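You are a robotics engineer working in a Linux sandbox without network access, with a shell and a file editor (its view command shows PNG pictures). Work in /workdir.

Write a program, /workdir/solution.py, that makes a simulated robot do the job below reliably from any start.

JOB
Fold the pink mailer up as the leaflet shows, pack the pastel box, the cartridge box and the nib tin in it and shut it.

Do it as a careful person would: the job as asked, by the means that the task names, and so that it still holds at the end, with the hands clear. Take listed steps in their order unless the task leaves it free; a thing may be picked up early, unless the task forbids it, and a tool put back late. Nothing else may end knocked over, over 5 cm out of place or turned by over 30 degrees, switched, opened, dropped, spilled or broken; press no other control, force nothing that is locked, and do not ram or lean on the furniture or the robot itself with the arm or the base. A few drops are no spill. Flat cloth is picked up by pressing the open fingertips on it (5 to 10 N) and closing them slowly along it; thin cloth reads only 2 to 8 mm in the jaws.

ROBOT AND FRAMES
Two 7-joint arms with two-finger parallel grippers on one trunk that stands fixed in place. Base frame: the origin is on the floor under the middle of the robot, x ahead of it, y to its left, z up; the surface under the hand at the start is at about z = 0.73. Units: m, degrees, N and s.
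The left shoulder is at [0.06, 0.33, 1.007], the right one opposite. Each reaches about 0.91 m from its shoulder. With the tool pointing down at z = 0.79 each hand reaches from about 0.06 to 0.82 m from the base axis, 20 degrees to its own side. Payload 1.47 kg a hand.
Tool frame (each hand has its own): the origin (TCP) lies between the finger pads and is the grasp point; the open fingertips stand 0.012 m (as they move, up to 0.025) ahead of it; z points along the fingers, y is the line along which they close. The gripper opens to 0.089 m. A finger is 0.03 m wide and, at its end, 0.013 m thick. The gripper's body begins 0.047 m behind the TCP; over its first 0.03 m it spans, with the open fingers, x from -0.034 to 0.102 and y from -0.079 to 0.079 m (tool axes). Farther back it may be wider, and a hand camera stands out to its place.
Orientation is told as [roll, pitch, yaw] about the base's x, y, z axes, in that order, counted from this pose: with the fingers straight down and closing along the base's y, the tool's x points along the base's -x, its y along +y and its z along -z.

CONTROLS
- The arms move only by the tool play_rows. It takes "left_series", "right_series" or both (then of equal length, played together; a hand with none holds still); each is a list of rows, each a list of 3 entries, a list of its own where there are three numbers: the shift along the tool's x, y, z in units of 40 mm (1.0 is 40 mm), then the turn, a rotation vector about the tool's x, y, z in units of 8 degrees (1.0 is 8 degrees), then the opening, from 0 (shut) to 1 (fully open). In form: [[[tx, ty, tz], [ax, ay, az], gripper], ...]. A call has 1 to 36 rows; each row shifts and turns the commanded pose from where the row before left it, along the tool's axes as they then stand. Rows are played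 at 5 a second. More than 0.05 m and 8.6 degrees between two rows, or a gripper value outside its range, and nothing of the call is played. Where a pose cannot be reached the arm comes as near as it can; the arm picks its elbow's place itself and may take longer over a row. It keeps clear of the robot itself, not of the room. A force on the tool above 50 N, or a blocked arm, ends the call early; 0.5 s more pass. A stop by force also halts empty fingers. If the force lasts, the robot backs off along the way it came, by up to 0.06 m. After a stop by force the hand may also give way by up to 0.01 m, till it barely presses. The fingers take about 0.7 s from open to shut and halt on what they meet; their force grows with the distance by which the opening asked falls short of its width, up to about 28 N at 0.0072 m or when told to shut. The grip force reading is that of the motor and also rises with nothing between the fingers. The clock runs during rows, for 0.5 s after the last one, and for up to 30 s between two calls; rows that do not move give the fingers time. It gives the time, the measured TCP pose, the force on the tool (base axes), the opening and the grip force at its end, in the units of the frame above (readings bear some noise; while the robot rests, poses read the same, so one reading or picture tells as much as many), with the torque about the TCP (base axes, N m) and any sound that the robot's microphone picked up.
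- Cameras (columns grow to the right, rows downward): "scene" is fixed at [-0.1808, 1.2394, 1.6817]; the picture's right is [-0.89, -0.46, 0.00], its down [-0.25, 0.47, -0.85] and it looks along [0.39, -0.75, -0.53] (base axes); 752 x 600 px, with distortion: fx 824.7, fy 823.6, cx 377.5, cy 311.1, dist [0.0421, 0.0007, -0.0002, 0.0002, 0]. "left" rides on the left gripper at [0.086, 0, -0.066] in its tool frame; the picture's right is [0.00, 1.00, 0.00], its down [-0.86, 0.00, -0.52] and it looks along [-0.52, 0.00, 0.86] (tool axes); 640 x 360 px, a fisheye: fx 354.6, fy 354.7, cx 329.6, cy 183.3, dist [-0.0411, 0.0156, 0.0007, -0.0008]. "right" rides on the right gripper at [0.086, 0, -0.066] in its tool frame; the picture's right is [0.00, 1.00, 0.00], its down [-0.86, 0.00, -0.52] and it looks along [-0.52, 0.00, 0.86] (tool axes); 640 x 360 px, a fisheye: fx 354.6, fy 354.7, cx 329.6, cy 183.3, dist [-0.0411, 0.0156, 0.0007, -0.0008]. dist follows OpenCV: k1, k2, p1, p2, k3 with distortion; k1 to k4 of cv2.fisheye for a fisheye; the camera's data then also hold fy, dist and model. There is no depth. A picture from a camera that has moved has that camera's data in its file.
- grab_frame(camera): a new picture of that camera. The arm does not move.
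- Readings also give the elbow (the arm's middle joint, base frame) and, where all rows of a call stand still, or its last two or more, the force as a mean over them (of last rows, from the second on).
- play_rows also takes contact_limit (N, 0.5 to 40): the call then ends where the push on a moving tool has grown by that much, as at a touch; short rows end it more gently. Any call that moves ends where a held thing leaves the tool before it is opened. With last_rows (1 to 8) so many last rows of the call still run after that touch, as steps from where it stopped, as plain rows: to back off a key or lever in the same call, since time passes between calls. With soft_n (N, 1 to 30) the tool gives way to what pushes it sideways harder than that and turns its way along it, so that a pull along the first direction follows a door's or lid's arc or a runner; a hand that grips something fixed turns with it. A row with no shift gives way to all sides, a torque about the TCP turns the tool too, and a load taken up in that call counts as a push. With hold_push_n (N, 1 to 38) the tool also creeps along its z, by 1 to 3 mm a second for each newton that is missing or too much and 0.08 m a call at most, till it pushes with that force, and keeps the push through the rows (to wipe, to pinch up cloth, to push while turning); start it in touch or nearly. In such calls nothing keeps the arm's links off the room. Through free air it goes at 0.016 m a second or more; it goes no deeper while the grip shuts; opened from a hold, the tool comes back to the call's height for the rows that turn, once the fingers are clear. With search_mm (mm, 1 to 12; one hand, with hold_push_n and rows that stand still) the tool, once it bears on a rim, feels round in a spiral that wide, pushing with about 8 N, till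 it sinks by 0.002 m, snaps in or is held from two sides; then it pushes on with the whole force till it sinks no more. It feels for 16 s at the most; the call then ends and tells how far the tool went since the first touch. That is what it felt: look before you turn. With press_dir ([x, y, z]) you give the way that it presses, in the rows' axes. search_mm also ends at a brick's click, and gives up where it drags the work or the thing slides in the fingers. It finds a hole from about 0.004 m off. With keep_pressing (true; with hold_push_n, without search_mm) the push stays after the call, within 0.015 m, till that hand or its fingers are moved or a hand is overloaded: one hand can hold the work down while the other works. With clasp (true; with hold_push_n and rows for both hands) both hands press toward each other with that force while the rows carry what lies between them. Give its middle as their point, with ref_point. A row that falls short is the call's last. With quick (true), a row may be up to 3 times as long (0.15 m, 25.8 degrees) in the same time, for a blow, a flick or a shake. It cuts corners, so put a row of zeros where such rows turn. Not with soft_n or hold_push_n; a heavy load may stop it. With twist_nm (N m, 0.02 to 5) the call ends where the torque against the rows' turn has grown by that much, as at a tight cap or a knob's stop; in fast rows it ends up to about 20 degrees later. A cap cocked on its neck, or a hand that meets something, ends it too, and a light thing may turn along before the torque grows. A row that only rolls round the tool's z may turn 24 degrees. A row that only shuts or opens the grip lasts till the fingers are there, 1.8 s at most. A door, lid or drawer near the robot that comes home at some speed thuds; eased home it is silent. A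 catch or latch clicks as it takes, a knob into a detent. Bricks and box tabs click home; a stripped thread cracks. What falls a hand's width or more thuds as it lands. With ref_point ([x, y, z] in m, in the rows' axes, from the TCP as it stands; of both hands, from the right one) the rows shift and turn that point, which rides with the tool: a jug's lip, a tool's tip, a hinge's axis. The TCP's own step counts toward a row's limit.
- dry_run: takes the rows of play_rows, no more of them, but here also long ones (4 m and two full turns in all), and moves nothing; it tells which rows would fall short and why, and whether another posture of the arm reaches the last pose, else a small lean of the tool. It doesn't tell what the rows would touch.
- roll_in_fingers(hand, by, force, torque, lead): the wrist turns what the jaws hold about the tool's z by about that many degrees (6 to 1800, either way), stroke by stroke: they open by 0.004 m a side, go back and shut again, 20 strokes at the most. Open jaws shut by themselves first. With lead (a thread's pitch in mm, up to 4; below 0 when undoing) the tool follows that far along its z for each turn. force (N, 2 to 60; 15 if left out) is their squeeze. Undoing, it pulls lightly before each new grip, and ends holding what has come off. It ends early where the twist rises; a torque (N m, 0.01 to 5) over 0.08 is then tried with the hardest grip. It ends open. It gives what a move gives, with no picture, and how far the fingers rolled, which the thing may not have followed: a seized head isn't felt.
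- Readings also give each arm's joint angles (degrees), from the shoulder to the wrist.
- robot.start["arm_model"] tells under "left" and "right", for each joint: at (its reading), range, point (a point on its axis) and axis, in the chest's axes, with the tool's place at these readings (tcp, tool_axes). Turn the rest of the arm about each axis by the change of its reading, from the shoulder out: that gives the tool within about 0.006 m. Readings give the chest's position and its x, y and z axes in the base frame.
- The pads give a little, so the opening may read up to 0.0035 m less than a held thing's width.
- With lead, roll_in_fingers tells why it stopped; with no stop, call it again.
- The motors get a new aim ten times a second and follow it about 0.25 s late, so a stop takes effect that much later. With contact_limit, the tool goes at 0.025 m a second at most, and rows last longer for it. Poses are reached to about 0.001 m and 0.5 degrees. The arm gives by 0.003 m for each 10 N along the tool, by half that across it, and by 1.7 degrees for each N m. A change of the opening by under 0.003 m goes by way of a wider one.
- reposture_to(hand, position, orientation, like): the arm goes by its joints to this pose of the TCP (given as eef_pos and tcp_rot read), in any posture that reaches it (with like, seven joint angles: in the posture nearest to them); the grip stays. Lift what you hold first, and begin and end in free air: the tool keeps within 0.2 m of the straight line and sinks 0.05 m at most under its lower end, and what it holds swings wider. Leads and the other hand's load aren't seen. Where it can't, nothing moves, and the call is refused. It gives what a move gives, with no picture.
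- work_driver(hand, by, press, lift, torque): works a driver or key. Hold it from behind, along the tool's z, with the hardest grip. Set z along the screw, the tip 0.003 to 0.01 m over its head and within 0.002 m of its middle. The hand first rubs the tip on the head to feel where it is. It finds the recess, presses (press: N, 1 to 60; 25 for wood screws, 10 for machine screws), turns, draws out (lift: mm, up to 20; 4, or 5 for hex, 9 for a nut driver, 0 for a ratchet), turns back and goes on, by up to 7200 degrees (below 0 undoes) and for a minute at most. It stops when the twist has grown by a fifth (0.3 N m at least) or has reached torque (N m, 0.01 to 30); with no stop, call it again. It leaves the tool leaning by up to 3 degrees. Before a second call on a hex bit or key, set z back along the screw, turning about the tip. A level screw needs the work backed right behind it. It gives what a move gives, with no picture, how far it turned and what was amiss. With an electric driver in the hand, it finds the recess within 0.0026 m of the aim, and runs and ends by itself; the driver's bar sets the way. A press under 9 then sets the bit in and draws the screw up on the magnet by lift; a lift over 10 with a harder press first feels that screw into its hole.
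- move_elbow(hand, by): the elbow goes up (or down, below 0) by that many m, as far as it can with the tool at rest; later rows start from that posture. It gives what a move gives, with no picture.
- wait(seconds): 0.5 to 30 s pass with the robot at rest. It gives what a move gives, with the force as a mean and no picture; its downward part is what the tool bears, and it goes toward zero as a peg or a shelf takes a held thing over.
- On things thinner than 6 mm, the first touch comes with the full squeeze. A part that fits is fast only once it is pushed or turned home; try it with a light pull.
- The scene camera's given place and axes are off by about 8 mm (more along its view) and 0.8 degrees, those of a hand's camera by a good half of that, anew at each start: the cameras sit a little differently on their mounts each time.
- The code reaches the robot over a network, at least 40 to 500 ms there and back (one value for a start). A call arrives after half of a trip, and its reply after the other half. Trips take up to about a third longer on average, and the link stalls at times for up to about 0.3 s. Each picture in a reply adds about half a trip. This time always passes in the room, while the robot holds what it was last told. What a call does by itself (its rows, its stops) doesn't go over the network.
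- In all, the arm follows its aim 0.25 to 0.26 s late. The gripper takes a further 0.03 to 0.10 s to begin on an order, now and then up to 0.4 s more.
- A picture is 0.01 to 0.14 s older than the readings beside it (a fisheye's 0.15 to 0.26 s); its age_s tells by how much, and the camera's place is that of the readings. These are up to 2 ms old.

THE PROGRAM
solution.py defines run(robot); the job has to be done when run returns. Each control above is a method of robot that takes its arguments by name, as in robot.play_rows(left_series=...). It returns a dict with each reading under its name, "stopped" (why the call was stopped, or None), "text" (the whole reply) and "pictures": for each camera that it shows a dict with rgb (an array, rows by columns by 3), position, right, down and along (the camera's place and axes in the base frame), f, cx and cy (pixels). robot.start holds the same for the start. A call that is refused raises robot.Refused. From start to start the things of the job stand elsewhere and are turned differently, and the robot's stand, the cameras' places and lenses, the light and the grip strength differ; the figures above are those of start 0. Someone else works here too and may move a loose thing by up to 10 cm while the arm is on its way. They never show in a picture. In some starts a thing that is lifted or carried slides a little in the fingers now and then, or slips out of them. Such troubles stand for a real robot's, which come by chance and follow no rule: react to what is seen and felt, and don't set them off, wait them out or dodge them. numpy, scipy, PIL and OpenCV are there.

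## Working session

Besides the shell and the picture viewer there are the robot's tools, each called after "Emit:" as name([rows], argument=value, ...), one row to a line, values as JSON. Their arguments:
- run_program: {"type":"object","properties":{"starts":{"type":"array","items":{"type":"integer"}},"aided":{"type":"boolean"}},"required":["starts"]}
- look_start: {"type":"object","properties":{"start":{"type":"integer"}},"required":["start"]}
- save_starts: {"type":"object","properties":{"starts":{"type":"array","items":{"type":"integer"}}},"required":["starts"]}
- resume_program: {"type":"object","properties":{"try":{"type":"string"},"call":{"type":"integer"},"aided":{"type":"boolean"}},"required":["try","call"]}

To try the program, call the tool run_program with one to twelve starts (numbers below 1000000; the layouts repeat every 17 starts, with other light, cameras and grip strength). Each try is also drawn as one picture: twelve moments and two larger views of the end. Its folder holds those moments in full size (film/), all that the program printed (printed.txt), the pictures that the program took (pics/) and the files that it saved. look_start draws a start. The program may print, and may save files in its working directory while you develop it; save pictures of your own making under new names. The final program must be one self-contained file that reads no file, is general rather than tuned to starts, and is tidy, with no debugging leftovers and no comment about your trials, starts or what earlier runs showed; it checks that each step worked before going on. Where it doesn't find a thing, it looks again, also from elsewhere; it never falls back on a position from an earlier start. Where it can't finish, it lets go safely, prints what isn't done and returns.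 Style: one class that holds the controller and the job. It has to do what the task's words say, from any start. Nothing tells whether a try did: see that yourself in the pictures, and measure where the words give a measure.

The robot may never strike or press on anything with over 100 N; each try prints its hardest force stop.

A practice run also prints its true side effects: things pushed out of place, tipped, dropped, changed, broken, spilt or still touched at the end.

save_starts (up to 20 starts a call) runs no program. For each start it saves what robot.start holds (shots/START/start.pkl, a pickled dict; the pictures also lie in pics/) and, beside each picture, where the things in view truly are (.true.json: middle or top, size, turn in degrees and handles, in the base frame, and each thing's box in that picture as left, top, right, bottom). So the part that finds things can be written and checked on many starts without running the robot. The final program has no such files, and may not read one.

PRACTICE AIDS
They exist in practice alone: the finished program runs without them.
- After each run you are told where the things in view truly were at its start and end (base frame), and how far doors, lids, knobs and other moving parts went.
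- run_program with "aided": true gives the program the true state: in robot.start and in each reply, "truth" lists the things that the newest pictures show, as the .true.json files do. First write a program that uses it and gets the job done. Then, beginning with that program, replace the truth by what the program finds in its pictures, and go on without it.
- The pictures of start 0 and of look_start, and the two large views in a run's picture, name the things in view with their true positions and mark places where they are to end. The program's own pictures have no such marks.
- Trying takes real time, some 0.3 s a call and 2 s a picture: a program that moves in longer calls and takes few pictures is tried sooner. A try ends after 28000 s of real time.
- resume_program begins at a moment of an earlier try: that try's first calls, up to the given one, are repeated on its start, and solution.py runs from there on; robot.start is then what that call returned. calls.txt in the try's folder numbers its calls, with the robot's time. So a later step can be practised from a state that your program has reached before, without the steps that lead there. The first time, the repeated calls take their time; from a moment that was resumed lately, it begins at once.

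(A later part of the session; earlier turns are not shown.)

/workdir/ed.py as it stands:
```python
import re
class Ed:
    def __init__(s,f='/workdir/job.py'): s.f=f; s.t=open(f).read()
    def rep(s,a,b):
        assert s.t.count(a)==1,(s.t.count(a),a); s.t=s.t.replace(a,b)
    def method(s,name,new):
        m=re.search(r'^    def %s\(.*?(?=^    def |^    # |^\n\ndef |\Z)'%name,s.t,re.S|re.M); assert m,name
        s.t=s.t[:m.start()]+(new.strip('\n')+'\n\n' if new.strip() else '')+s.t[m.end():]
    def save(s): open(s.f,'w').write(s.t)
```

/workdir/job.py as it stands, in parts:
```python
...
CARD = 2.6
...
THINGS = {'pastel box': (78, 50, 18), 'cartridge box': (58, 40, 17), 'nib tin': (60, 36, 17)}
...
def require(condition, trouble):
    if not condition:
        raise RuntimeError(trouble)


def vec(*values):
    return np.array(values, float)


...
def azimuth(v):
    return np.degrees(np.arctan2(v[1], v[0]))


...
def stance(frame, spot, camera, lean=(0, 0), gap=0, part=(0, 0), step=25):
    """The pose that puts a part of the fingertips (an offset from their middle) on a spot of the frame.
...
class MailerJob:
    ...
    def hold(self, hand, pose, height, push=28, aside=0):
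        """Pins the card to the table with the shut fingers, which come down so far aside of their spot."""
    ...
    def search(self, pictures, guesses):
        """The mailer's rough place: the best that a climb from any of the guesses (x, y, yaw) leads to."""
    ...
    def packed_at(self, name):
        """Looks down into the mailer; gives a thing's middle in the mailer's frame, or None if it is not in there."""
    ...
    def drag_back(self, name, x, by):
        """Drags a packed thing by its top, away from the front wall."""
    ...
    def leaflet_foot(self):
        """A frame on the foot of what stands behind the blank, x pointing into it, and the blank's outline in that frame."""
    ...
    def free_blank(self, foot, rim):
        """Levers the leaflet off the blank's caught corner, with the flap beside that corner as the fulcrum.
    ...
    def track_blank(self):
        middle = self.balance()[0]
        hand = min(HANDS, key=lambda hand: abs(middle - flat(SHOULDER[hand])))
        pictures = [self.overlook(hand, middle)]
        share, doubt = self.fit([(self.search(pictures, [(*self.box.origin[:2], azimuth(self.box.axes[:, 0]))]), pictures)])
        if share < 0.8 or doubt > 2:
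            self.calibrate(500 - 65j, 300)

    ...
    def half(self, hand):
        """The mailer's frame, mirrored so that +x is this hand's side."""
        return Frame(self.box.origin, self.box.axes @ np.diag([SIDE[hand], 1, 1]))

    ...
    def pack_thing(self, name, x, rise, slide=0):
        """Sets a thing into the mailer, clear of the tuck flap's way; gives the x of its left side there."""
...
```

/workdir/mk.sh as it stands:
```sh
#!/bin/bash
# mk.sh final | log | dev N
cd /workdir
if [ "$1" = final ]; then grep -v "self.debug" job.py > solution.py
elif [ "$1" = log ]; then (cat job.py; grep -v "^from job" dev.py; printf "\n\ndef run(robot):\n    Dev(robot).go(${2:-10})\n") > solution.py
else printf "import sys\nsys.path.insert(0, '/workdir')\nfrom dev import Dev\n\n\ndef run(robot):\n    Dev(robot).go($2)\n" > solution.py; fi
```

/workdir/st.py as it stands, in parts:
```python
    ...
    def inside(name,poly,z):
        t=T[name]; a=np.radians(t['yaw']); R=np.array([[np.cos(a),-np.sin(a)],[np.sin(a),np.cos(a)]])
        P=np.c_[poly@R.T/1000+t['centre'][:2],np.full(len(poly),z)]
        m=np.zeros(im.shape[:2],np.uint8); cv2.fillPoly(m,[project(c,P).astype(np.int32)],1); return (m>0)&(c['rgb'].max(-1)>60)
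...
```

View /workdir/m3.png

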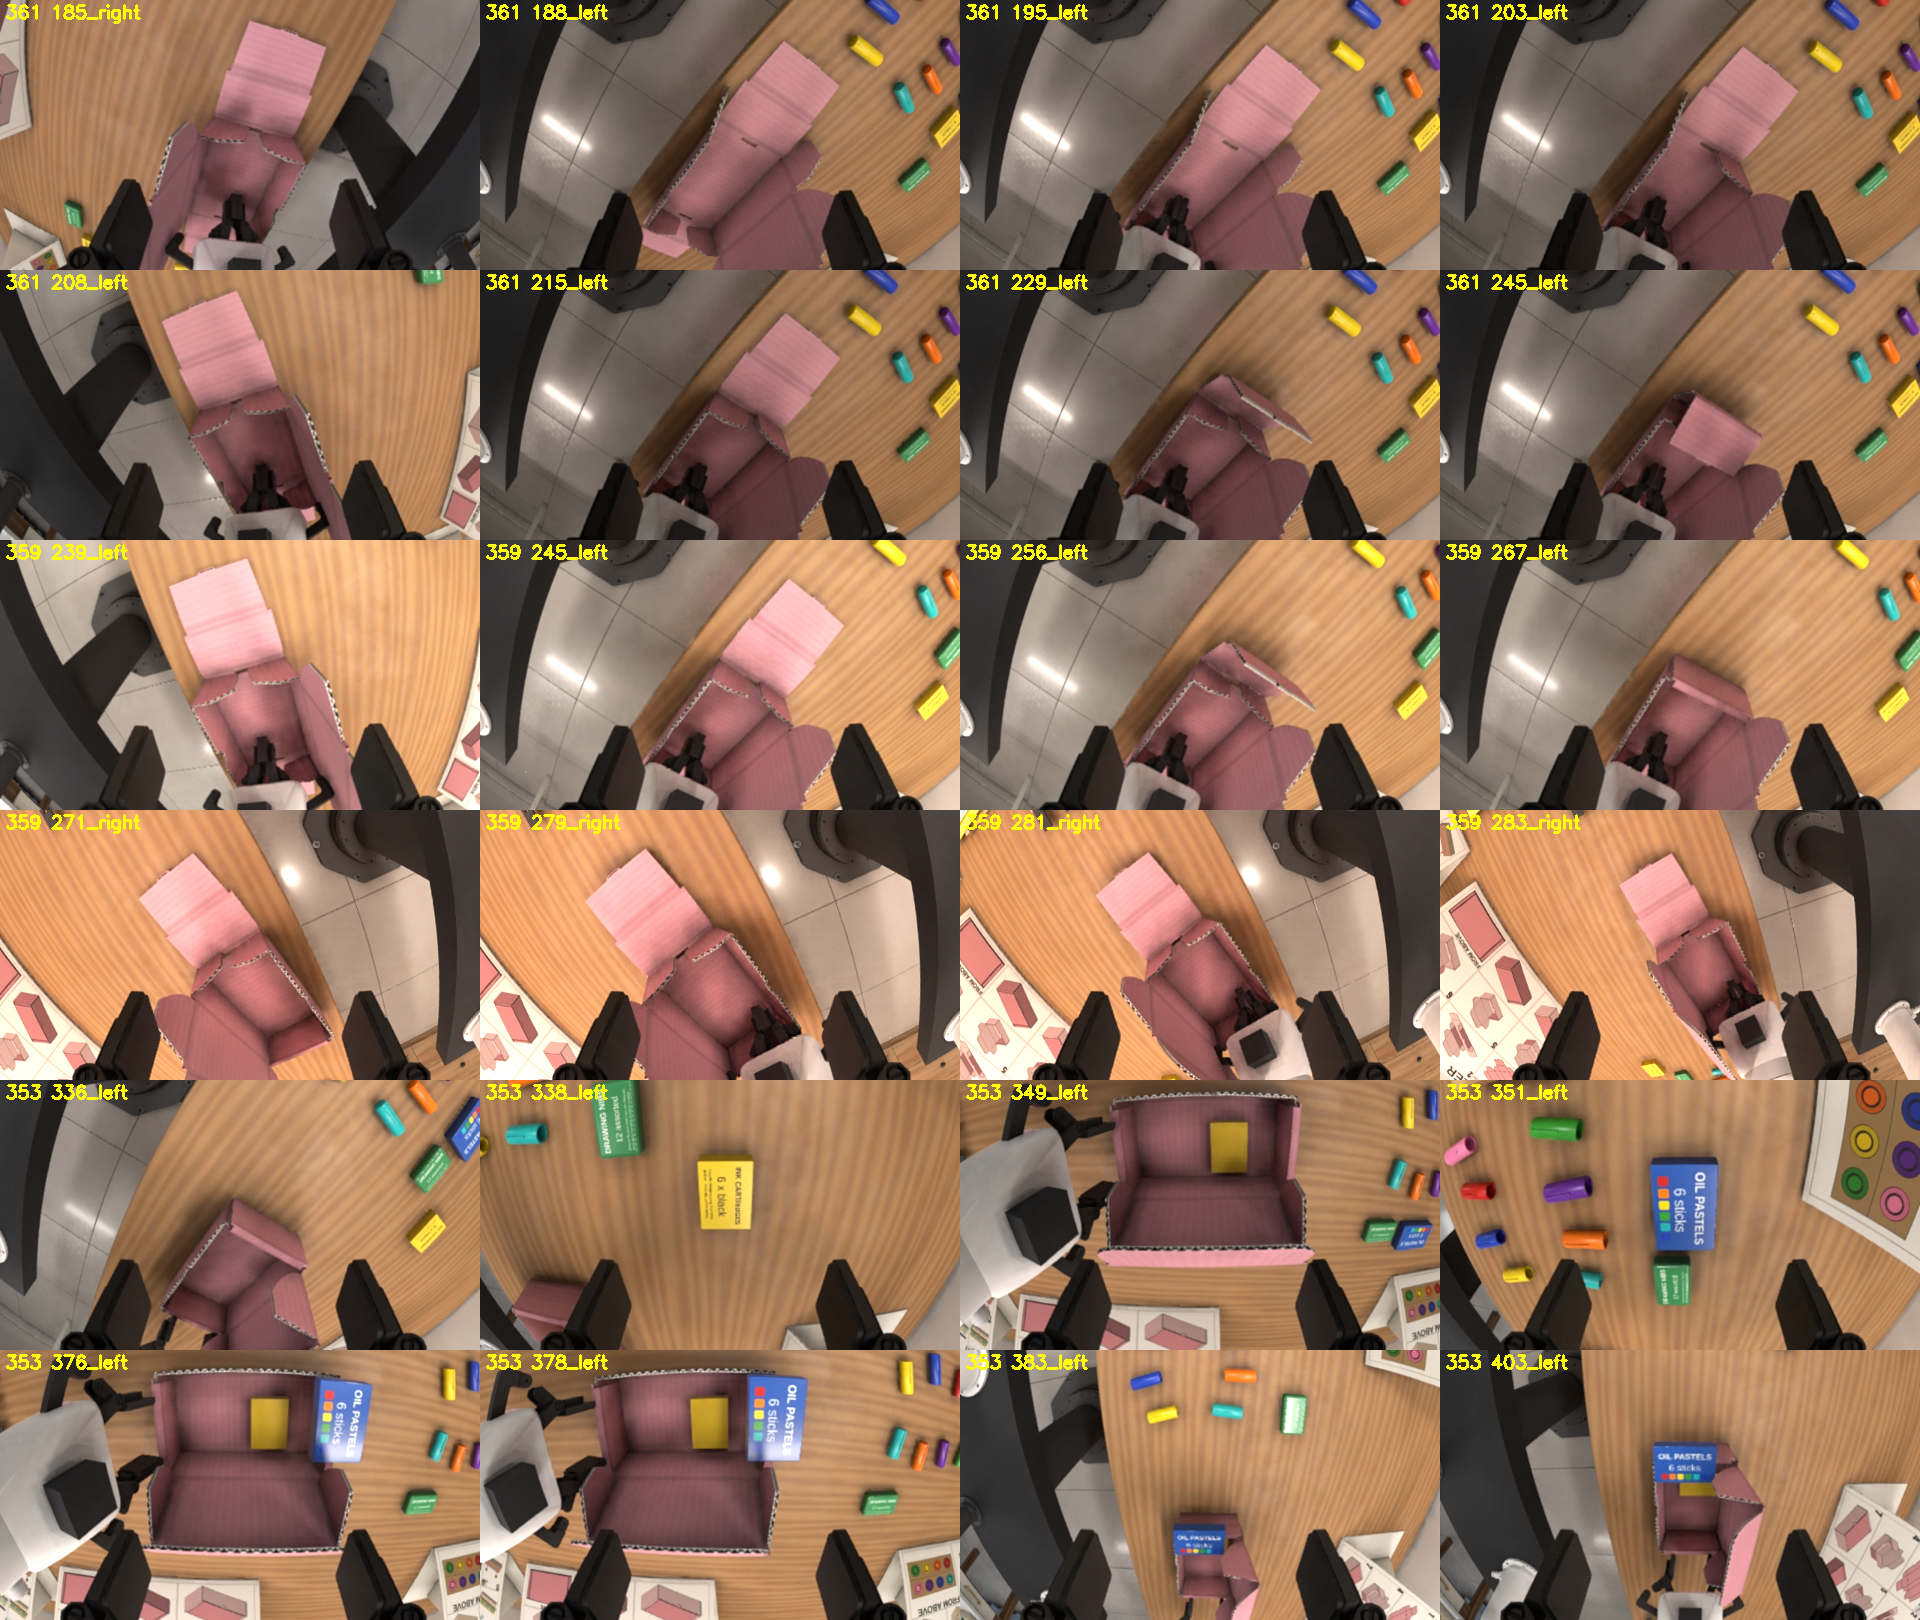

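```bash
cd /workdir && cat > e23.py <<'E'
from ed import Ed
e=Ed()
e.rep('''        """Pins the floor; the hand slides forward into place, so that its knuckle meets the front wall from inside."""
        self.hold(hand, stance(self.half(hand), (x, y, CARD), 0, lean, gap, (15, 0)), 110, aside=12 * self.box.axes[:, 1])
''','''        """Pins the floor; while no ear props the front wall, the hand slides forward, to meet that wall from inside."""
        aside = 12 * (self.folds.get('right front ear', 0) < 45) * self.box.axes[:, 1]
        self.hold(hand, stance(self.half(hand), (x, y, CARD), 0, lean, gap, (15, 0)), 110, aside=aside)
''')
e.rep('''                guess = self.search(pictures, [(*guess.origin[:2], azimuth(guess.axes[:, 0]))])
''','''                guess = self.search(pictures, [(*guess.origin[:2], azimuth(guess.axes[:, 0]) + off) for off in (0, -12, 12)])
''')
e.rep('''    def drag_back(self, name, x, by):
        """Drags a packed thing by its top, away from the front wall."""
        def finger(rise, step):
            return stance(self.box, (x, -38, CARD + THINGS[name][2] + rise), -90, (0, -12), 0, (0, -15), step)
''','''    def drag(self, name, middle, by):
        """Drags a packed thing by its top; both its middle and the way to go are told in the mailer's frame."""
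        y = np.clip(middle[1] - THINGS[name][0] / 2 + 4, -38, -14)

        def finger(rise, step):
            return stance(self.box, (middle[0], y, CARD + THINGS[name][2] + rise), -90, (0, -12), 0, (0, -15), step)
''')
e.rep('''(by + 1) * self.box.axes[:, 1], 3)''','''self.box.axes[:, :2] @ by, 3)''')
e.rep('''            for _ in range(2):
                if middle is not None and middle[1] - length / 2 < -39:
                    self.drag_back(name, middle[0], length / 2 - 33 - middle[1])
                    middle = self.packed_at(name)
''','''            for _ in range(3):
                if middle is None:
                    break
                short = vec(x + slide, length / 2 - 32) - middle[:2]
                short *= short > (12, 7)
                if not short.any():
                    break
                self.drag(name, middle, short)
                middle = self.packed_at(name)
''')
e.rep('''        x = min(self.pack_thing('cartridge box', 20, 0.5), 4) - 30
''','''        x = np.clip(self.pack_thing('cartridge box', 20, 0.5), -14, 4) - 30
''')
e.rep('''            foot, rim = self.leaflet_foot()
            if rim.real.max() < 8:
                break
            require(tries < 3, 'the blank is caught under the leaflet')
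            self.free_blank(foot, rim)
''','''            if self.leaflet_foot()[1].real.max() < 8:
                break
            require(tries < 3, 'the blank is caught under the leaflet')
            self.track_blank()
            self.free_blank(*self.leaflet_foot())
''')
e.save()
E
python e23.py && sed -n '69,72p' job.py && sed -n '/def track_blank/,/def clearance/p' job.py && grep -n "front ear'\|THINGS =" job.py | cut -c1-170 | head; ./mk.sh final && python -c "import ast;ast.parse(open('solution.py').read());print('ok')"; awk 'length>128' solution.py | head -3; grep -c drag_back solution.py; cp job.py job_v23.py
```

```text
def vec(*values):
    return np.array(values, float)


    def track_blank(self):
        middle = self.balance()[0]
        hand = min(HANDS, key=lambda hand: abs(middle - flat(SHOULDER[hand])))
        pictures = [self.overlook(hand, middle)]
        share, doubt = self.fit([(self.search(pictures, [(*self.box.origin[:2], azimuth(self.box.axes[:, 0]))]), pictures)])
        if share < 0.8 or doubt > 2:
            self.calibrate(500 - 65j, 300)

    def clearance(self, spots):
26:THINGS = {'pastel box': (78, 50, 18), 'cartridge box': (58, 40, 17), 'nib tin': (60, 36, 17)}
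38:    'right front ear': ('front wall', [(85, -51.5), (85, -102), (106, -100.5), (130, -85), (130, -56), (126, -52)]),
678:                    self.folds[hand + ' front ear'] = 0
1051:        aside = 12 * (self.folds.get('right front ear', 0) < 45) * self.box.axes[:, 1]
1073:        self.folds.update({'front wall': 90, 'left front ear': -18, 'right front ear': -18})
1137:        self.folds[hand + ' front ear'] = 90
1397:        self.attempt(hand, self.fold_front_ear, hand + ' front ear', 65, 40, self.steady_floor)
ok
0
```

Emit:
run_program(starts=[362,363,364,365,366,367,368,369,370,371,372,373])

```text
start 362: the program ran to its end; ended at 1116 s after 444 calls; force stops 0; side effects: none; picture: runs/165_start362/film.png
truly, at the start (base frame, m): pink mailer middle [0.637, -0.206, 0.733], turned -113.0 degrees; pastel box middle [0.519, 0.044, 0.739], turned 146.0 degrees; pink mailer inside top [0.641, -0.207, 0.734], turned -113.0 degrees; cartridge box middle [0.692, 0.157, 0.738], turned 72.0 degrees; nib tin middle [0.61, 0.038, 0.738], turned 89.0 degrees; pink mailer right front ear middle [0.527, -0.275, 0.731], turned to 1.1 degrees (shut 90.0, open 0.0); pink mailer front wall middle [0.567, -0.177, 0.733], turned to 0.1 degrees (shut 90.0, open 0.0); pink mailer right outer wall middle [0.593, -0.313, 0.731], turned to 1.1 degrees (shut 90.0, open 0.0); pink mailer right wall top middle [0.581, -0.341, 0.731], turned to 0.1 degrees (shut 90.0, open 0.0); pink mailer right inner wall middle [0.569, -0.369, 0.732], turned to 0.1 degrees (shut 90.0, open 0.0); pink mailer right back ear middle [0.666, -0.333, 0.731], turned to 1.2 degrees (shut 90.0, open 0.0); pink mailer back wall middle [0.708, -0.235, 0.733], turned to -0.1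 degrees (shut 90.0, open 0.0); pink mailer left front ear middle [0.609, -0.079, 0.735], turned to -0.1 degrees (shut 90.0, open 0.0); pink mailer left outer wall middle [0.682, -0.099, 0.735], turned to -0.1 degrees (shut 90.0, open 0.0); pink mailer right lid wing middle [0.74, -0.354, 0.732], turned to 1.1 degrees (shut 90.0, open 0.0); pink mailer left back ear middle [0.748, -0.137, 0.735], turned to -0.0 degrees (shut 90.0, open 0.0)
truly, at the end (base frame, m): pink mailer middle [0.519, -0.157, 0.731], turned -92.0 degrees; pink mailer lid middle [0.52, -0.157, 0.784], turned to 91.5 degrees (shut 90.0, open 0.0); pink mailer right wall top middle [0.517, -0.242, 0.787], turned to 82.2 degrees (shut 90.0, open 0.0); pink mailer front wall middle [0.469, -0.155, 0.759], turned to 87.4 degrees (shut 90.0, open 0.0); pink mailer tuck flap middle [0.473, -0.155, 0.758], turned to 88.0 degrees (shut 90.0, open 0.0); pink mailer right lid wing middle [0.518, -0.232, 0.764], turned to 94.2 degrees (shut 90.0, open 0.0); pink mailer right front ear middle [0.488, -0.241, 0.758], turned to 89.4 degrees (shut 90.0, open 0.0); pink mailer right inner wall middle [0.517, -0.238, 0.761], turned to 97.0 degrees (shut 90.0, open 0.0); pink mailer right outer wall middle [0.517, -0.245, 0.759], turned to 89.5 degrees (shut 90.0, open 0.0); pink mailer left wall top middle [0.522, -0.071, 0.787], turned to 78.6 degrees (shut 90.0, open 0.0); pink mailer back wall middle [0.568, -0.158, 0.759], turned to 91.3 degrees (shut 90.0, open 0.0); pink mailer left lid wing middle [0.523, -0.081, 0.764], turned to 93.8 degrees (shut 90.0, open 0.0); pink mailer left inner wall middle [0.522, -0.075, 0.761], turned to 100.5 degrees (shut 90.0, open 0.0); pink mailer left front ear middle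 [0.493, -0.071, 0.758], turned to 89.5 degrees (shut 90.0, open 0.0); pink mailer left outer wall middle [0.522, -0.068, 0.759], turned to 89.6 degrees (shut 90.0, open 0.0); yellow art marker cap middle [0.528, 0.236, 0.74], turned 102.0 degrees
truly, parts that move: pink mailer right front ear turns from 90 (shut) to 0 (open) degrees: 1.1 at the start, -25.9 to 172 on the way, 89.4 at the end; pink mailer front wall turns from 90 (shut) to 0 (open) degrees: 0.1 at the start, -0.1 to 145.5 on the way, 87.4 at the end; pink mailer right outer wall turns from 90 (shut) to 0 (open) degrees: 1.1 at the start, -0.1 to 90.5 on the way, 89.5 at the end; pink mailer right wall top turns from 90 (shut) to 0 (open) degrees: 0.1 at the start, 0 to 85.4 on the way, 82.2 at the end; pink mailer right inner wall turns from 90 (shut) to 0 (open) degrees: 0.1 at the start, 0 to 123.2 on the way, 97 at the end; pink mailer right back ear turns from 90 (shut) to 0 (open) degrees: 1.2 at the start, -38 to 147.1 on the way, 89.4 at the end; pink mailer back wall turns from 90 (shut) to 0 (open) degrees: -0.1 at the start, -0.1 to 92.8 on the way, 91.3 at the end; pink mailer left front ear turns from 90 (shut) to 0 (open) degrees: -0.1 at the start, -25.9 to 171 on the way, 89.5 at the end
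The mailer is folded, packed and shut.

start 363: the program ran to its end; ended at 995 s after 388 calls; force stops 0; side effects: none; picture: runs/165_start363/film.png
truly, at the start (base frame, m): pink mailer middle [0.61, -0.076, 0.731], turned 153.0 degrees; pastel box middle [0.48, 0.109, 0.739], turned -24.0 degrees; pink mailer inside top [0.609, -0.079, 0.733], turned 153.0 degrees; cartridge box middle [0.742, 0.167, 0.738], turned -146.0 degrees; nib tin middle [0.595, 0.11, 0.738], turned 103.0 degrees; yellow art marker cap middle [0.428, 0.236, 0.74], turned 102.0 degrees; pink mailer right lid wing middle [0.455, -0.166, 0.731], turned to 0.0 degrees (shut 90.0, open 0.0); blue art marker cap middle [0.407, 0.286, 0.74], turned 102.0 degrees; teal art marker cap middle [0.52, 0.239, 0.74], turned 82.0 degrees; pink mailer right back ear middle [0.482, -0.094, 0.731], turned to 0.0 degrees (shut 90.0, open 0.0); orange art marker cap middle [0.536, 0.291, 0.74], turned 89.0 degrees; pink mailer lid middle [0.541, -0.21, 0.731], turned to -0.0 degrees (shut 90.0, open 0.0); red art marker cap middle [0.417, 0.347, 0.74], turned 87.0 degrees; pink mailer back wall middle [0.575, -0.144, 0.731], turned to -0.0 degrees (shut 90.0, open 0.0); pink mailer tuck flap middle [0.508, -0.273, 0.731], turned to -0.0 degrees (shut 90.0, open 0.0); pink mailer right outer wall middle [0.507, -0.022, 0.731], turned to -0.0 degrees (shut 90.0, open 0.0)
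truly, at the end (base frame, m): pink mailer middle [0.494, -0.032, 0.731], turned -91.0 degrees; pastel box middle [0.493, -0.036, 0.742], turned -1.0 degrees; pink mailer inside top [0.498, -0.032, 0.733], turned -91.0 degrees; cartridge box middle [0.486, -0.081, 0.741], turned 179.0 degrees; nib tin middle [0.485, 0.009, 0.741], turned -1.0 degrees; pink mailer lid middle [0.495, -0.032, 0.784], turned to 91.4 degrees (shut 90.0, open 0.0); pink mailer left wall top middle [0.495, 0.053, 0.787], turned to 79.1 degrees (shut 90.0, open 0.0); pink mailer front wall middle [0.445, -0.031, 0.759], turned to 89.1 degrees (shut 90.0, open 0.0); pink mailer tuck flap middle [0.448, -0.031, 0.758], turned to 88.1 degrees (shut 90.0, open 0.0); pink mailer left lid wing middle [0.496, 0.044, 0.764], turned to 93.8 degrees (shut 90.0, open 0.0); pink mailer left inner wall middle [0.495, 0.05, 0.761], turned to 100.0 degrees (shut 90.0, open 0.0); pink mailer left front ear middle [0.467, 0.053, 0.758], turned to 89.4 degrees (shut 90.0, open 0.0); pink mailer left outer wall middle [0.495, 0.057, 0.759], turned to 89.6 degrees (shut 90.0, open 0.0); pink mailer right wall top middle [0.494, -0.117, 0.787], turned to 81.9 degrees (shut 90.0, open 0.0); pink mailer back wall middle [0.543, -0.032, 0.759], turned to 91.3 degrees (shut 90.0, open 0.0); pink mailer right lid wing middle [0.495, -0.108, 0.764], turned to 93.9 degrees (shut 90.0, open 0.0)
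truly, parts that move: pink mailer right lid wing turns from 90 (shut) to 0 (open) degrees: 0 at the start, 0 to 172 on the way, 93.9 at the end; pink mailer right back ear turns from 90 (shut) to 0 (open) degrees: 0 at the start, -39.1 to 147.1 on the way, 89.4 at the end; pink mailer lid turns from 90 (shut) to 0 (open) degrees: -0 at the start, -4.4 to 91.4 on the way, 91.4 at the end; pink mailer back wall turns from 90 (shut) to 0 (open) degrees: -0 at the start, -0 to 92.8 on the way, 91.3 at the end; pink mailer tuck flap turns from 90 (shut) to 0 (open) degrees: -0 at the start, -0 to 111.9 on the way, 88.1 at the end; pink mailer right outer wall turns from 90 (shut) to 0 (open) degrees: -0 at the start, -0 to 90.5 on the way, 89.5 at the end; pink mailer right wall top turns from 90 (shut) to 0 (open) degrees: -0 at the start, -0 to 84.7 on the way, 81.9 at the end; pink mailer right inner wall turns from 90 (shut) to 0 (open) degrees: -0 at the start, -0 to 123.3 on the way, 97.2 at the end
The mailer is folded, packed and shut.

start 364: the program ran to its end; ended at 971 s after 402 calls; force stops 1, the hardest at 50 N; side effects: none; picture: runs/165_start364/film.png
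truly, at the start (base frame, m): pink mailer middle [0.437, -0.103, 0.731], turned 153.0 degrees; pastel box middle [0.569, 0.239, 0.739], turned -79.0 degrees; pink mailer inside top [0.435, -0.107, 0.733], turned 153.0 degrees; cartridge box middle [0.627, 0.059, 0.738], turned 164.0 degrees; nib tin middle [0.417, 0.169, 0.738], turned -126.0 degrees; pink mailer left back ear middle [0.498, -0.218, 0.731], turned to 0.0 degrees (shut 90.0, open 0.0); pink mailer left outer wall middle [0.541, -0.155, 0.731], turned to -0.0 degrees (shut 90.0, open 0.0); pink mailer left wall top middle [0.568, -0.169, 0.731], turned to -0.0 degrees (shut 90.0, open 0.0); pink mailer left inner wall middle [0.595, -0.182, 0.731], turned to -0.0 degrees (shut 90.0, open 0.0); pink mailer left lid wing middle [0.456, -0.282, 0.731], turned to 0.0 degrees (shut 90.0, open 0.0); pink mailer back wall middle [0.403, -0.172, 0.731], turned to -0.0 degrees (shut 90.0, open 0.0); orange art marker cap middle [0.486, 0.341, 0.74], turned 89.0 degrees; pink mailer left front ear middle [0.565, -0.083, 0.731], turned to -0.0 degrees (shut 90.0, open 0.0); teal art marker cap middle [0.47, 0.289, 0.74], turned 82.0 degrees; purple art marker cap middle [0.48, 0.392, 0.74], turned 98.0 degrees; pink mailer lid middle [0.369, -0.239, 0.731], turned to -0.0 degrees (shut 90.0, open 0.0)
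truly, at the end (base frame, m): pink mailer middle [0.49, -0.018, 0.731], turned -88.0 degrees; pastel box middle [0.491, -0.023, 0.742], turned -178.0 degrees; pink mailer inside top [0.494, -0.018, 0.733], turned -88.0 degrees; cartridge box middle [0.485, -0.068, 0.741], turned -178.0 degrees; nib tin middle [0.476, 0.024, 0.741], turned 2.0 degrees; pink mailer lid middle [0.491, -0.018, 0.784], turned to 91.4 degrees (shut 90.0, open 0.0); pink mailer left wall top middle [0.487, 0.067, 0.787], turned to 76.6 degrees (shut 90.0, open 0.0); pink mailer front wall middle [0.441, -0.02, 0.759], turned to 89.1 degrees (shut 90.0, open 0.0); pink mailer tuck flap middle [0.444, -0.02, 0.758], turned to 88.1 degrees (shut 90.0, open 0.0); pink mailer left lid wing middle [0.488, 0.058, 0.764], turned to 93.4 degrees (shut 90.0, open 0.0); pink mailer left inner wall middle [0.487, 0.063, 0.761], turned to 102.4 degrees (shut 90.0, open 0.0); pink mailer left front ear middle [0.458, 0.066, 0.758], turned to 89.4 degrees (shut 90.0, open 0.0); pink mailer left outer wall middle [0.486, 0.07, 0.759], turned to 89.6 degrees (shut 90.0, open 0.0); pink mailer right wall top middle [0.494, -0.103, 0.787], turned to 80.7 degrees (shut 90.0, open 0.0); pink mailer back wall middle [0.539, -0.016, 0.759], turned to 91.4 degrees (shut 90.0, open 0.0); pink mailer right lid wing middle [0.494, -0.094, 0.764], turned to 93.5 degrees (shut 90.0, open 0.0)
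truly, parts that move: pink mailer left back ear turns from 90 (shut) to 0 (open) degrees: 0 at the start, -36.4 to 148.2 on the way, 89.4 at the end; pink mailer left outer wall turns from 90 (shut) to 0 (open) degrees: -0 at the start, -11.1 to 90.5 on the way, 89.6 at the end; pink mailer left wall top turns from 90 (shut) to 0 (open) degrees: -0 at the start, -0.3 to 82.2 on the way, 76.6 at the end; pink mailer left inner wall turns from 90 (shut) to 0 (open) degrees: -0 at the start, -0 to 122 on the way, 102.4 at the end; pink mailer left lid wing turns from 90 (shut) to 0 (open) degrees: 0 at the start, 0 to 172 on the way, 93.4 at the end; pink mailer back wall turns from 90 (shut) to 0 (open) degrees: -0 at the start, -0 to 92.8 on the way, 91.4 at the end; pink mailer left front ear turns from 90 (shut) to 0 (open) degrees: -0 at the start, -40.3 to 170.4 on the way, 89.4 at the end; pink mailer lid turns from 90 (shut) to 0 (open) degrees: -0 at the start, -5.7 to 91.4 on the way, 91.4 at the end
The mailer is folded, packed and shut.

start 365: the program ran to its end; ended at 921 s after 361 calls; force stops 0; side effects: none; picture: runs/165_start365/film.png
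truly, at the start (base frame, m): pink mailer middle [0.353, -0.044, 0.731], turned -135.0 degrees; pastel box middle [0.279, 0.113, 0.739], turned 153.0 degrees; pink mailer inside top [0.356, -0.047, 0.733], turned -135.0 degrees; cartridge box middle [0.433, 0.189, 0.738], turned 19.0 degrees; nib tin middle [0.573, 0.104, 0.738], turned 36.0 degrees; pink mailer back wall middle [0.407, -0.098, 0.731], turned to -0.0 degrees (shut 90.0, open 0.0); pink mailer lid middle [0.46, -0.151, 0.731], turned to -0.0 degrees (shut 90.0, open 0.0); teal art marker cap middle [0.42, 0.339, 0.74], turned 82.0 degrees; pink mailer left lid wing middle [0.529, -0.083, 0.731], turned to 0.0 degrees (shut 90.0, open 0.0); pink mailer left back ear middle [0.481, -0.022, 0.731], turned to 0.0 degrees (shut 90.0, open 0.0); pink mailer left inner wall middle [0.478, 0.081, 0.731], turned to -0.0 degrees (shut 90.0, open 0.0); pink mailer tuck flap middle [0.51, -0.201, 0.731], turned to -0.0 degrees (shut 90.0, open 0.0); orange art marker cap middle [0.436, 0.391, 0.74], turned 89.0 degrees; pink mailer right lid wing middle [0.392, -0.22, 0.731], turned to 0.0 degrees (shut 90.0, open 0.0); pink mailer left outer wall middle [0.435, 0.038, 0.731], turned to -0.0 degrees (shut 90.0, open 0.0); pink mailer left wall top middle [0.457, 0.06, 0.731], turned to -0.0 degrees (shut 90.0, open 0.0)
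truly, at the end (base frame, m): pink mailer middle [0.494, -0.022, 0.731], turned -89.0 degrees; pastel box middle [0.494, -0.024, 0.742], turned -180.0 degrees; pink mailer inside top [0.498, -0.022, 0.733], turned -89.0 degrees; cartridge box middle [0.488, -0.07, 0.741], turned 0.0 degrees; nib tin middle [0.483, 0.021, 0.741], turned 180.0 degrees; pink mailer lid middle [0.494, -0.022, 0.784], turned to 91.4 degrees (shut 90.0, open 0.0); pink mailer left wall top middle [0.493, 0.063, 0.787], turned to 82.5 degrees (shut 90.0, open 0.0); pink mailer front wall middle [0.445, -0.023, 0.759], turned to 89.1 degrees (shut 90.0, open 0.0); pink mailer tuck flap middle [0.448, -0.023, 0.758], turned to 88.1 degrees (shut 90.0, open 0.0); pink mailer left lid wing middle [0.494, 0.054, 0.764], turned to 94.1 degrees (shut 90.0, open 0.0); pink mailer left front ear middle [0.465, 0.063, 0.758], turned to 89.4 degrees (shut 90.0, open 0.0); pink mailer left inner wall middle [0.493, 0.059, 0.761], turned to 96.7 degrees (shut 90.0, open 0.0); pink mailer left outer wall middle [0.493, 0.067, 0.759], turned to 89.5 degrees (shut 90.0, open 0.0); pink mailer right wall top middle [0.496, -0.107, 0.787], turned to 83.3 degrees (shut 90.0, open 0.0); pink mailer back wall middle [0.543, -0.021, 0.759], turned to 91.4 degrees (shut 90.0, open 0.0); pink mailer right lid wing middle [0.496, -0.098, 0.764], turned to 93.9 degrees (shut 90.0, open 0.0)
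truly, parts that move: pink mailer back wall turns from 90 (shut) to 0 (open) degrees: -0 at the start, -0 to 92.8 on the way, 91.4 at the end; pink mailer lid turns from 90 (shut) to 0 (open) degrees: -0 at the start, -5.5 to 91.4 on the way, 91.4 at the end; pink mailer left lid wing turns from 90 (shut) to 0 (open) degrees: 0 at the start, 0 to 172 on the way, 94.1 at the end; pink mailer left back ear turns from 90 (shut) to 0 (open) degrees: 0 at the start, -38 to 148 on the way, 89.4 at the end; pink mailer left inner wall turns from 90 (shut) to 0 (open) degrees: -0 at the start, -0 to 123 on the way, 96.7 at the end; pink mailer tuck flap turns from 90 (shut) to 0 (open) degrees: -0 at the start, -0 to 110.9 on the way, 88.1 at the end; pink mailer right lid wing turns from 90 (shut) to 0 (open) degrees: 0 at the start, -0.1 to 172 on the way, 93.9 at the end; pink mailer left outer wall turns from 90 (shut) to 0 (open) degrees: -0 at the start, -11.6 to 90.5 on the way, 89.5 at the end
The mailer is folded, packed and shut.

start 366: the program ran to its end; ended at 912 s after 377 calls; force stops 0; side effects: none; picture: runs/165_start366/film.png
truly, at the start (base frame, m): pink mailer middle [0.509, -0.264, 0.731], turned -62.0 degrees; pastel box middle [0.487, 0.055, 0.739], turned -98.0 degrees; pink mailer inside top [0.513, -0.262, 0.733], turned -62.0 degrees; cartridge box middle [0.724, 0.031, 0.738], turned -136.0 degrees; nib tin middle [0.567, 0.03, 0.738], turned -178.0 degrees; pink mailer left front ear middle [0.393, -0.206, 0.731], turned to -0.0 degrees (shut 90.0, open 0.0); pink mailer front wall middle [0.442, -0.3, 0.731], turned to 0.0 degrees (shut 90.0, open 0.0); pink mailer left outer wall middle [0.455, -0.162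, 0.731], turned to -0.0 degrees (shut 90.0, open 0.0); pink mailer left wall top middle [0.44, -0.135, 0.731], turned to -0.0 degrees (shut 90.0, open 0.0); pink mailer left inner wall middle [0.426, -0.108, 0.731], turned to -0.0 degrees (shut 90.0, open 0.0); yellow art marker cap middle [0.428, 0.136, 0.74], turned 102.0 degrees; pink mailer right front ear middle [0.492, -0.393, 0.731], turned to -0.0 degrees (shut 90.0, open 0.0); pink mailer left back ear middle [0.526, -0.135, 0.731], turned to 0.0 degrees (shut 90.0, open 0.0); blue art marker cap middle [0.407, 0.186, 0.74], turned 102.0 degrees; teal art marker cap middle [0.52, 0.139, 0.74], turned 82.0 degrees; pink mailer back wall middle [0.577, -0.228, 0.731], turned to -0.0 degrees (shut 90.0, open 0.0)
truly, at the end (base frame, m): pink mailer middle [0.494, -0.13, 0.731], turned -88.0 degrees; pink mailer lid middle [0.494, -0.13, 0.784], turned to 91.4 degrees (shut 90.0, open 0.0); pink mailer right wall top middle [0.497, -0.215, 0.787], turned to 81.7 degrees (shut 90.0, open 0.0); pink mailer front wall middle [0.444, -0.131, 0.759], turned to 86.9 degrees (shut 90.0, open 0.0); pink mailer tuck flap middle [0.448, -0.131, 0.758], turned to 88.1 degrees (shut 90.0, open 0.0); pink mailer right lid wing middle [0.498, -0.205, 0.764], turned to 93.8 degrees (shut 90.0, open 0.0); pink mailer right front ear middle [0.468, -0.216, 0.759], turned to 89.4 degrees (shut 90.0, open 0.0); pink mailer right inner wall middle [0.497, -0.211, 0.761], turned to 97.5 degrees (shut 90.0, open 0.0); pink mailer right outer wall middle [0.497, -0.218, 0.759], turned to 89.5 degrees (shut 90.0, open 0.0); pink mailer left wall top middle [0.491, -0.044, 0.787], turned to 76.5 degrees (shut 90.0, open 0.0); pink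 mailer back wall middle [0.542, -0.128, 0.759], turned to 91.4 degrees (shut 90.0, open 0.0); pink mailer left lid wing middle [0.493, -0.054, 0.764], turned to 93.7 degrees (shut 90.0, open 0.0); pink mailer left inner wall middle [0.491, -0.048, 0.761], turned to 102.5 degrees (shut 90.0, open 0.0); pink mailer left front ear middle [0.462, -0.046, 0.759], turned to 89.5 degrees (shut 90.0, open 0.0); pink mailer left outer wall middle [0.491, -0.041, 0.759], turned to 89.7 degrees (shut 90.0, open 0.0); yellow art marker cap middle [0.428, 0.136, 0.74], turned 102.0 degrees
truly, parts that move: pink mailer left front ear turns from 90 (shut) to 0 (open) degrees: -0 at the start, -27.9 to 171.7 on the way, 89.5 at the end; pink mailer front wall turns from 90 (shut) to 0 (open) degrees: 0 at the start, -0.1 to 146.7 on the way, 86.9 at the end; pink mailer left outer wall turns from 90 (shut) to 0 (open) degrees: -0 at the start, -8 to 90.6 on the way, 89.7 at the end; pink mailer left wall top turns from 90 (shut) to 0 (open) degrees: -0 at the start, -0.3 to 80.4 on the way, 76.5 at the end; pink mailer left inner wall turns from 90 (shut) to 0 (open) degrees: -0 at the start, -0 to 123.7 on the way, 102.5 at the end; pink mailer right front ear turns from 90 (shut) to 0 (open) degrees: -0 at the start, -27.9 to 171.1 on the way, 89.4 at the end; pink mailer left back ear turns from 90 (shut) to 0 (open) degrees: 0 at the start, -32.3 to 145.6 on the way, 89.4 at the end; pink mailer back wall turns from 90 (shut) to 0 (open) degrees: -0 at the start, -0 to 92.8 on the way, 91.4 at the end
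The mailer is folded, packed and shut.

start 367: the program ran to its end; ended at 671 s after 271 calls; force stops 0; side effects: none; picture: runs/165_start367/film.png
truly, at the start (base frame, m): pink mailer middle [0.561, -0.242, 0.731], turned -81.0 degrees; pastel box middle [0.435, -0.066, 0.739], turned 110.0 degrees; pink mailer inside top [0.565, -0.241, 0.733], turned -81.0 degrees; cartridge box middle [0.487, 0.033, 0.738], turned 105.0 degrees; nib tin middle [0.597, 0.026, 0.738], turned 0.0 degrees; yellow art marker cap middle [0.478, 0.136, 0.74], turned 102.0 degrees; pink mailer front wall middle [0.486, -0.254, 0.731], turned to 0.0 degrees (shut 90.0, open 0.0); blue art marker cap middle [0.457, 0.186, 0.74], turned 102.0 degrees; pink mailer right front ear middle [0.504, -0.359, 0.731], turned to -0.0 degrees (shut 90.0, open 0.0); teal art marker cap middle [0.57, 0.139, 0.74], turned 82.0 degrees; red art marker cap middle [0.467, 0.247, 0.74], turned 87.0 degrees; orange art marker cap middle [0.586, 0.191, 0.74], turned 89.0 degrees; pink mailer left front ear middle [0.47, -0.149, 0.731], turned to -0.0 degrees (shut 90.0, open 0.0); pink mailer right outer wall middle [0.58, -0.357, 0.731], turned to -0.0 degrees (shut 90.0, open 0.0); pink mailer left inner wall middle [0.533, -0.068, 0.731], turned to -0.0 degrees (shut 90.0, open 0.0); pink mailer right wall top middle [0.585, -0.387, 0.731], turned to -0.0 degrees (shut 90.0, open 0.0)
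truly, at the end (base frame, m): pink mailer middle [0.478, -0.143, 0.731], turned -96.0 degrees; pastel box middle [0.678, 0.288, 0.739], turned 90.0 degrees; pink mailer inside top [0.482, -0.143, 0.733], turned -96.0 degrees; cartridge box middle [0.681, 0.201, 0.738], turned -90.0 degrees; nib tin middle [0.678, 0.111, 0.738], turned -89.0 degrees; pink mailer left lid wing middle [0.523, -0.071, 0.835], turned to 93.4 degrees (shut 90.0, open 0.0); pink mailer left inner wall middle [0.49, -0.033, 0.792], turned to 59.9 degrees (shut 90.0, open 0.0); pink mailer left wall top middle [0.493, -0.013, 0.771], turned to 37.0 degrees (shut 90.0, open 0.0); pink mailer left front ear middle [0.455, -0.049, 0.761], turned to 74.4 degrees (shut 90.0, open 0.0); pink mailer tuck flap middle [0.519, -0.147, 0.896], turned to 55.1 degrees (shut 90.0, open 0.0); pink mailer left outer wall middle [0.49, -0.034, 0.75], turned to 41.4 degrees (shut 90.0, open 0.0); pink mailer left back ear middle [0.517, -0.06, 0.759], turned to 84.5 degrees (shut 90.0, open 0.0); pink mailer lid middle [0.534, -0.149, 0.834], turned to -0.8 degrees (shut 90.0, open 0.0); pink mailer front wall middle [0.425, -0.137, 0.758], turned to 80.5 degrees (shut 90.0, open 0.0); pink mailer right lid wing middle [0.523, -0.245, 0.834], turned to 0.3 degrees (shut 90.0, open 0.0); pink mailer back wall middle [0.528, -0.148, 0.759], turned to 86.4 degrees (shut 90.0, open 0.0)
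truly, parts that move: pink mailer front wall turns from 90 (shut) to 0 (open) degrees: 0 at the start, 0 to 146.6 on the way, 80.5 at the end; pink mailer right front ear turns from 90 (shut) to 0 (open) degrees: -0 at the start, -27.9 to 171.3 on the way, 89.8 at the end; pink mailer left front ear turns from 90 (shut) to 0 (open) degrees: -0 at the start, -27.9 to 172 on the way, 74.4 at the end; pink mailer right outer wall turns from 90 (shut) to 0 (open) degrees: -0 at the start, -0 to 90.5 on the way, 89.6 at the end; pink mailer left inner wall turns from 90 (shut) to 0 (open) degrees: -0 at the start, -0 to 122.6 on the way, 59.9 at the end; pink mailer right wall top turns from 90 (shut) to 0 (open) degrees: -0 at the start, -0 to 80.5 on the way, 77.9 at the end; pink mailer right inner wall turns from 90 (shut) to 0 (open) degrees: -0 at the start, -0 to 123 on the way, 101.2 at the end; pink mailer left outer wall turns from 90 (shut) to 0 (open) degrees: -0 at the start, -12.1 to 90.5 on the way, 41.4 at the end
Stopped: the left wall is not in the fingers. Not done: the tuck flap and wings, packing, shutting the lid.

start 368: the program ran to its end; ended at 960 s after 382 calls; force stops 0; side effects: none; picture: runs/165_start368/film.png
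truly, at the start (base frame, m): pink mailer middle [0.565, -0.285, 0.731], turned -150.0 degrees; pastel box middle [0.51, 0.045, 0.739], turned -164.0 degrees; pink mailer inside top [0.567, -0.288, 0.733], turned -150.0 degrees; cartridge box middle [0.517, -0.088, 0.738], turned -128.0 degrees; nib tin middle [0.68, 0.137, 0.738], turned 74.0 degrees; pink mailer right wall top middle [0.438, -0.359, 0.731], turned to -0.0 degrees (shut 90.0, open 0.0); pink mailer right outer wall middle [0.465, -0.343, 0.731], turned to -0.0 degrees (shut 90.0, open 0.0); pink mailer right inner wall middle [0.412, -0.374, 0.731], turned to -0.0 degrees (shut 90.0, open 0.0); pink mailer right front ear middle [0.435, -0.274, 0.731], turned to -0.0 degrees (shut 90.0, open 0.0); pink mailer right back ear middle [0.511, -0.403, 0.731], turned to 0.0 degrees (shut 90.0, open 0.0); pink mailer front wall middle [0.526, -0.219, 0.731], turned to 0.0 degrees (shut 90.0, open 0.0); yellow art marker cap middle [0.478, 0.186, 0.74], turned 102.0 degrees; pink mailer back wall middle [0.603, -0.351, 0.731], turned to -0.0 degrees (shut 90.0, open 0.0); pink mailer right lid wing middle [0.558, -0.465, 0.731], turned to 0.0 degrees (shut 90.0, open 0.0); album spacer middle [0.432, -0.545, 0.747], turned -90.0 degrees; album spacer middle [0.476, -0.545, 0.747], turned -90.0 degrees
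truly, at the end (base frame, m): pink mailer middle [0.478, -0.082, 0.731], turned -91.0 degrees; pastel box middle [0.476, -0.084, 0.742], turned 179.0 degrees; pink mailer inside top [0.482, -0.083, 0.733], turned -91.0 degrees; cartridge box middle [0.468, -0.129, 0.741], turned 179.0 degrees; nib tin middle [0.467, -0.039, 0.741], turned -2.0 degrees; pink mailer lid middle [0.478, -0.082, 0.784], turned to 91.4 degrees (shut 90.0, open 0.0); pink mailer left wall top middle [0.479, 0.003, 0.787], turned to 82.3 degrees (shut 90.0, open 0.0); pink mailer front wall middle [0.428, -0.082, 0.759], turned to 87.3 degrees (shut 90.0, open 0.0); pink mailer tuck flap middle [0.431, -0.082, 0.758], turned to 88.1 degrees (shut 90.0, open 0.0); pink mailer left lid wing middle [0.48, -0.007, 0.764], turned to 93.8 degrees (shut 90.0, open 0.0); pink mailer left front ear middle [0.45, 0.003, 0.759], turned to 89.4 degrees (shut 90.0, open 0.0); pink mailer left inner wall middle [0.479, -0.001, 0.761], turned to 96.8 degrees (shut 90.0, open 0.0); pink mailer left outer wall middle [0.479, 0.006, 0.759], turned to 89.5 degrees (shut 90.0, open 0.0); pink mailer right wall top middle [0.476, -0.168, 0.787], turned to 76.2 degrees (shut 90.0, open 0.0); pink mailer back wall middle [0.526, -0.083, 0.759], turned to 91.4 degrees (shut 90.0, open 0.0); pink mailer right lid wing middle [0.478, -0.158, 0.764], turned to 93.6 degrees (shut 90.0, open 0.0)
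truly, parts that move: pink mailer right wall top turns from 90 (shut) to 0 (open) degrees: -0 at the start, -0 to 81.5 on the way, 76.2 at the end; pink mailer right outer wall turns from 90 (shut) to 0 (open) degrees: -0 at the start, -0 to 90.6 on the way, 89.7 at the end; pink mailer right inner wall turns from 90 (shut) to 0 (open) degrees: -0 at the start, -0 to 124.3 on the way, 102.8 at the end; pink mailer right front ear turns from 90 (shut) to 0 (open) degrees: -0 at the start, -27.9 to 171.3 on the way, 89.5 at the end; pink mailer right back ear turns from 90 (shut) to 0 (open) degrees: 0 at the start, -38.5 to 146.3 on the way, 89.4 at the end; pink mailer front wall turns from 90 (shut) to 0 (open) degrees: 0 at the start, -0.1 to 146.7 on the way, 87.3 at the end; pink mailer back wall turns from 90 (shut) to 0 (open) degrees: -0 at the start, -0 to 92.8 on the way, 91.4 at the end; pink mailer right lid wing turns from 90 (shut) to 0 (open) degrees: 0 at the start, 0 to 172 on the way, 93.6 at the end
The mailer is folded, packed and shut.

start 369: the program ran to its end; ended at 928 s after 368 calls; force stops 2, the hardest at 50 N; side effects: none; picture: runs/165_start369/film.png
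truly, at the start (base frame, m): pink mailer middle [0.452, -0.256, 0.731], turned -102.0 degrees; pastel box middle [0.571, 0.018, 0.739], turned -85.0 degrees; pink mailer inside top [0.456, -0.257, 0.733], turned -102.0 degrees; cartridge box middle [0.664, -0.066, 0.738], turned 124.0 degrees; nib tin middle [0.645, 0.115, 0.738], turned -45.0 degrees; pink mailer back wall middle [0.527, -0.272, 0.731], turned to -0.0 degrees (shut 90.0, open 0.0); pink mailer right outer wall middle [0.427, -0.369, 0.731], turned to -0.0 degrees (shut 90.0, open 0.0); pink mailer right back ear middle [0.503, -0.375, 0.731], turned to 0.0 degrees (shut 90.0, open 0.0); pink mailer front wall middle [0.377, -0.24, 0.731], turned to 0.0 degrees (shut 90.0, open 0.0); pink mailer right wall top middle [0.421, -0.399, 0.731], turned to -0.0 degrees (shut 90.0, open 0.0); pink mailer right front ear middle [0.356, -0.344, 0.731], turned to -0.0 degrees (shut 90.0, open 0.0); pink mailer right inner wall middle [0.414, -0.429, 0.731], turned to -0.0 degrees (shut 90.0, open 0.0); pink mailer lid middle [0.6, -0.288, 0.731], turned to -0.0 degrees (shut 90.0, open 0.0); pink mailer right lid wing middle [0.58, -0.383, 0.731], turned to 0.0 degrees (shut 90.0, open 0.0); yellow art marker cap middle [0.428, 0.136, 0.74], turned 102.0 degrees; pink mailer left back ear middle [0.548, -0.168, 0.731], turned to 0.0 degrees (shut 90.0, open 0.0)
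truly, at the end (base frame, m): pink mailer middle [0.496, -0.129, 0.731], turned -90.0 degrees; pink mailer lid middle [0.496, -0.129, 0.784], turned to 91.4 degrees (shut 90.0, open 0.0); pink mailer right wall top middle [0.495, -0.215, 0.787], turned to 79.9 degrees (shut 90.0, open 0.0); pink mailer front wall middle [0.445, -0.129, 0.759], turned to 87.3 degrees (shut 90.0, open 0.0); pink mailer tuck flap middle [0.449, -0.129, 0.758], turned to 88.1 degrees (shut 90.0, open 0.0); pink mailer right lid wing middle [0.496, -0.205, 0.764], turned to 93.8 degrees (shut 90.0, open 0.0); pink mailer right front ear middle [0.466, -0.214, 0.759], turned to 89.5 degrees (shut 90.0, open 0.0); pink mailer right inner wall middle [0.495, -0.211, 0.761], turned to 99.3 degrees (shut 90.0, open 0.0); pink mailer right outer wall middle [0.495, -0.218, 0.759], turned to 89.6 degrees (shut 90.0, open 0.0); pink mailer left wall top middle [0.496, -0.044, 0.787], turned to 75.8 degrees (shut 90.0, open 0.0); pink mailer back wall middle [0.544, -0.13, 0.759], turned to 91.4 degrees (shut 90.0, open 0.0); pink mailer left lid wing middle [0.497, -0.054, 0.764], turned to 94.1 degrees (shut 90.0, open 0.0); pink mailer left inner wall middle [0.496, -0.048, 0.761], turned to 103.3 degrees (shut 90.0, open 0.0); pink mailer left front ear middle [0.467, -0.044, 0.759], turned to 89.4 degrees (shut 90.0, open 0.0); pink mailer left outer wall middle [0.496, -0.041, 0.759], turned to 89.7 degrees (shut 90.0, open 0.0); yellow art marker cap middle [0.428, 0.136, 0.74], turned 102.0 degrees
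truly, parts that move: pink mailer back wall turns from 90 (shut) to 0 (open) degrees: -0 at the start, -0 to 92.8 on the way, 91.4 at the end; pink mailer right outer wall turns from 90 (shut) to 0 (open) degrees: -0 at the start, -0 to 90.6 on the way, 89.6 at the end; pink mailer right back ear turns from 90 (shut) to 0 (open) degrees: 0 at the start, -37.6 to 147.2 on the way, 89.4 at the end; pink mailer front wall turns from 90 (shut) to 0 (open) degrees: 0 at the start, -0.1 to 149.3 on the way, 87.3 at the end; pink mailer right wall top turns from 90 (shut) to 0 (open) degrees: -0 at the start, -0 to 83.7 on the way, 79.9 at the end; pink mailer right front ear turns from 90 (shut) to 0 (open) degrees: -0 at the start, -39 to 171.6 on the way, 89.5 at the end; pink mailer right inner wall turns from 90 (shut) to 0 (open) degrees: -0 at the start, -0 to 123.5 on the way, 99.3 at the end; pink mailer lid turns from 90 (shut) to 0 (open) degrees: -0 at the start, -5.1 to 91.4 on the way, 91.4 at the end
The mailer is folded, packed and shut.

start 370: the program ran to its end; ended at 986 s after 395 calls; force stops 0; side effects: none; picture: runs/165_start370/film.png
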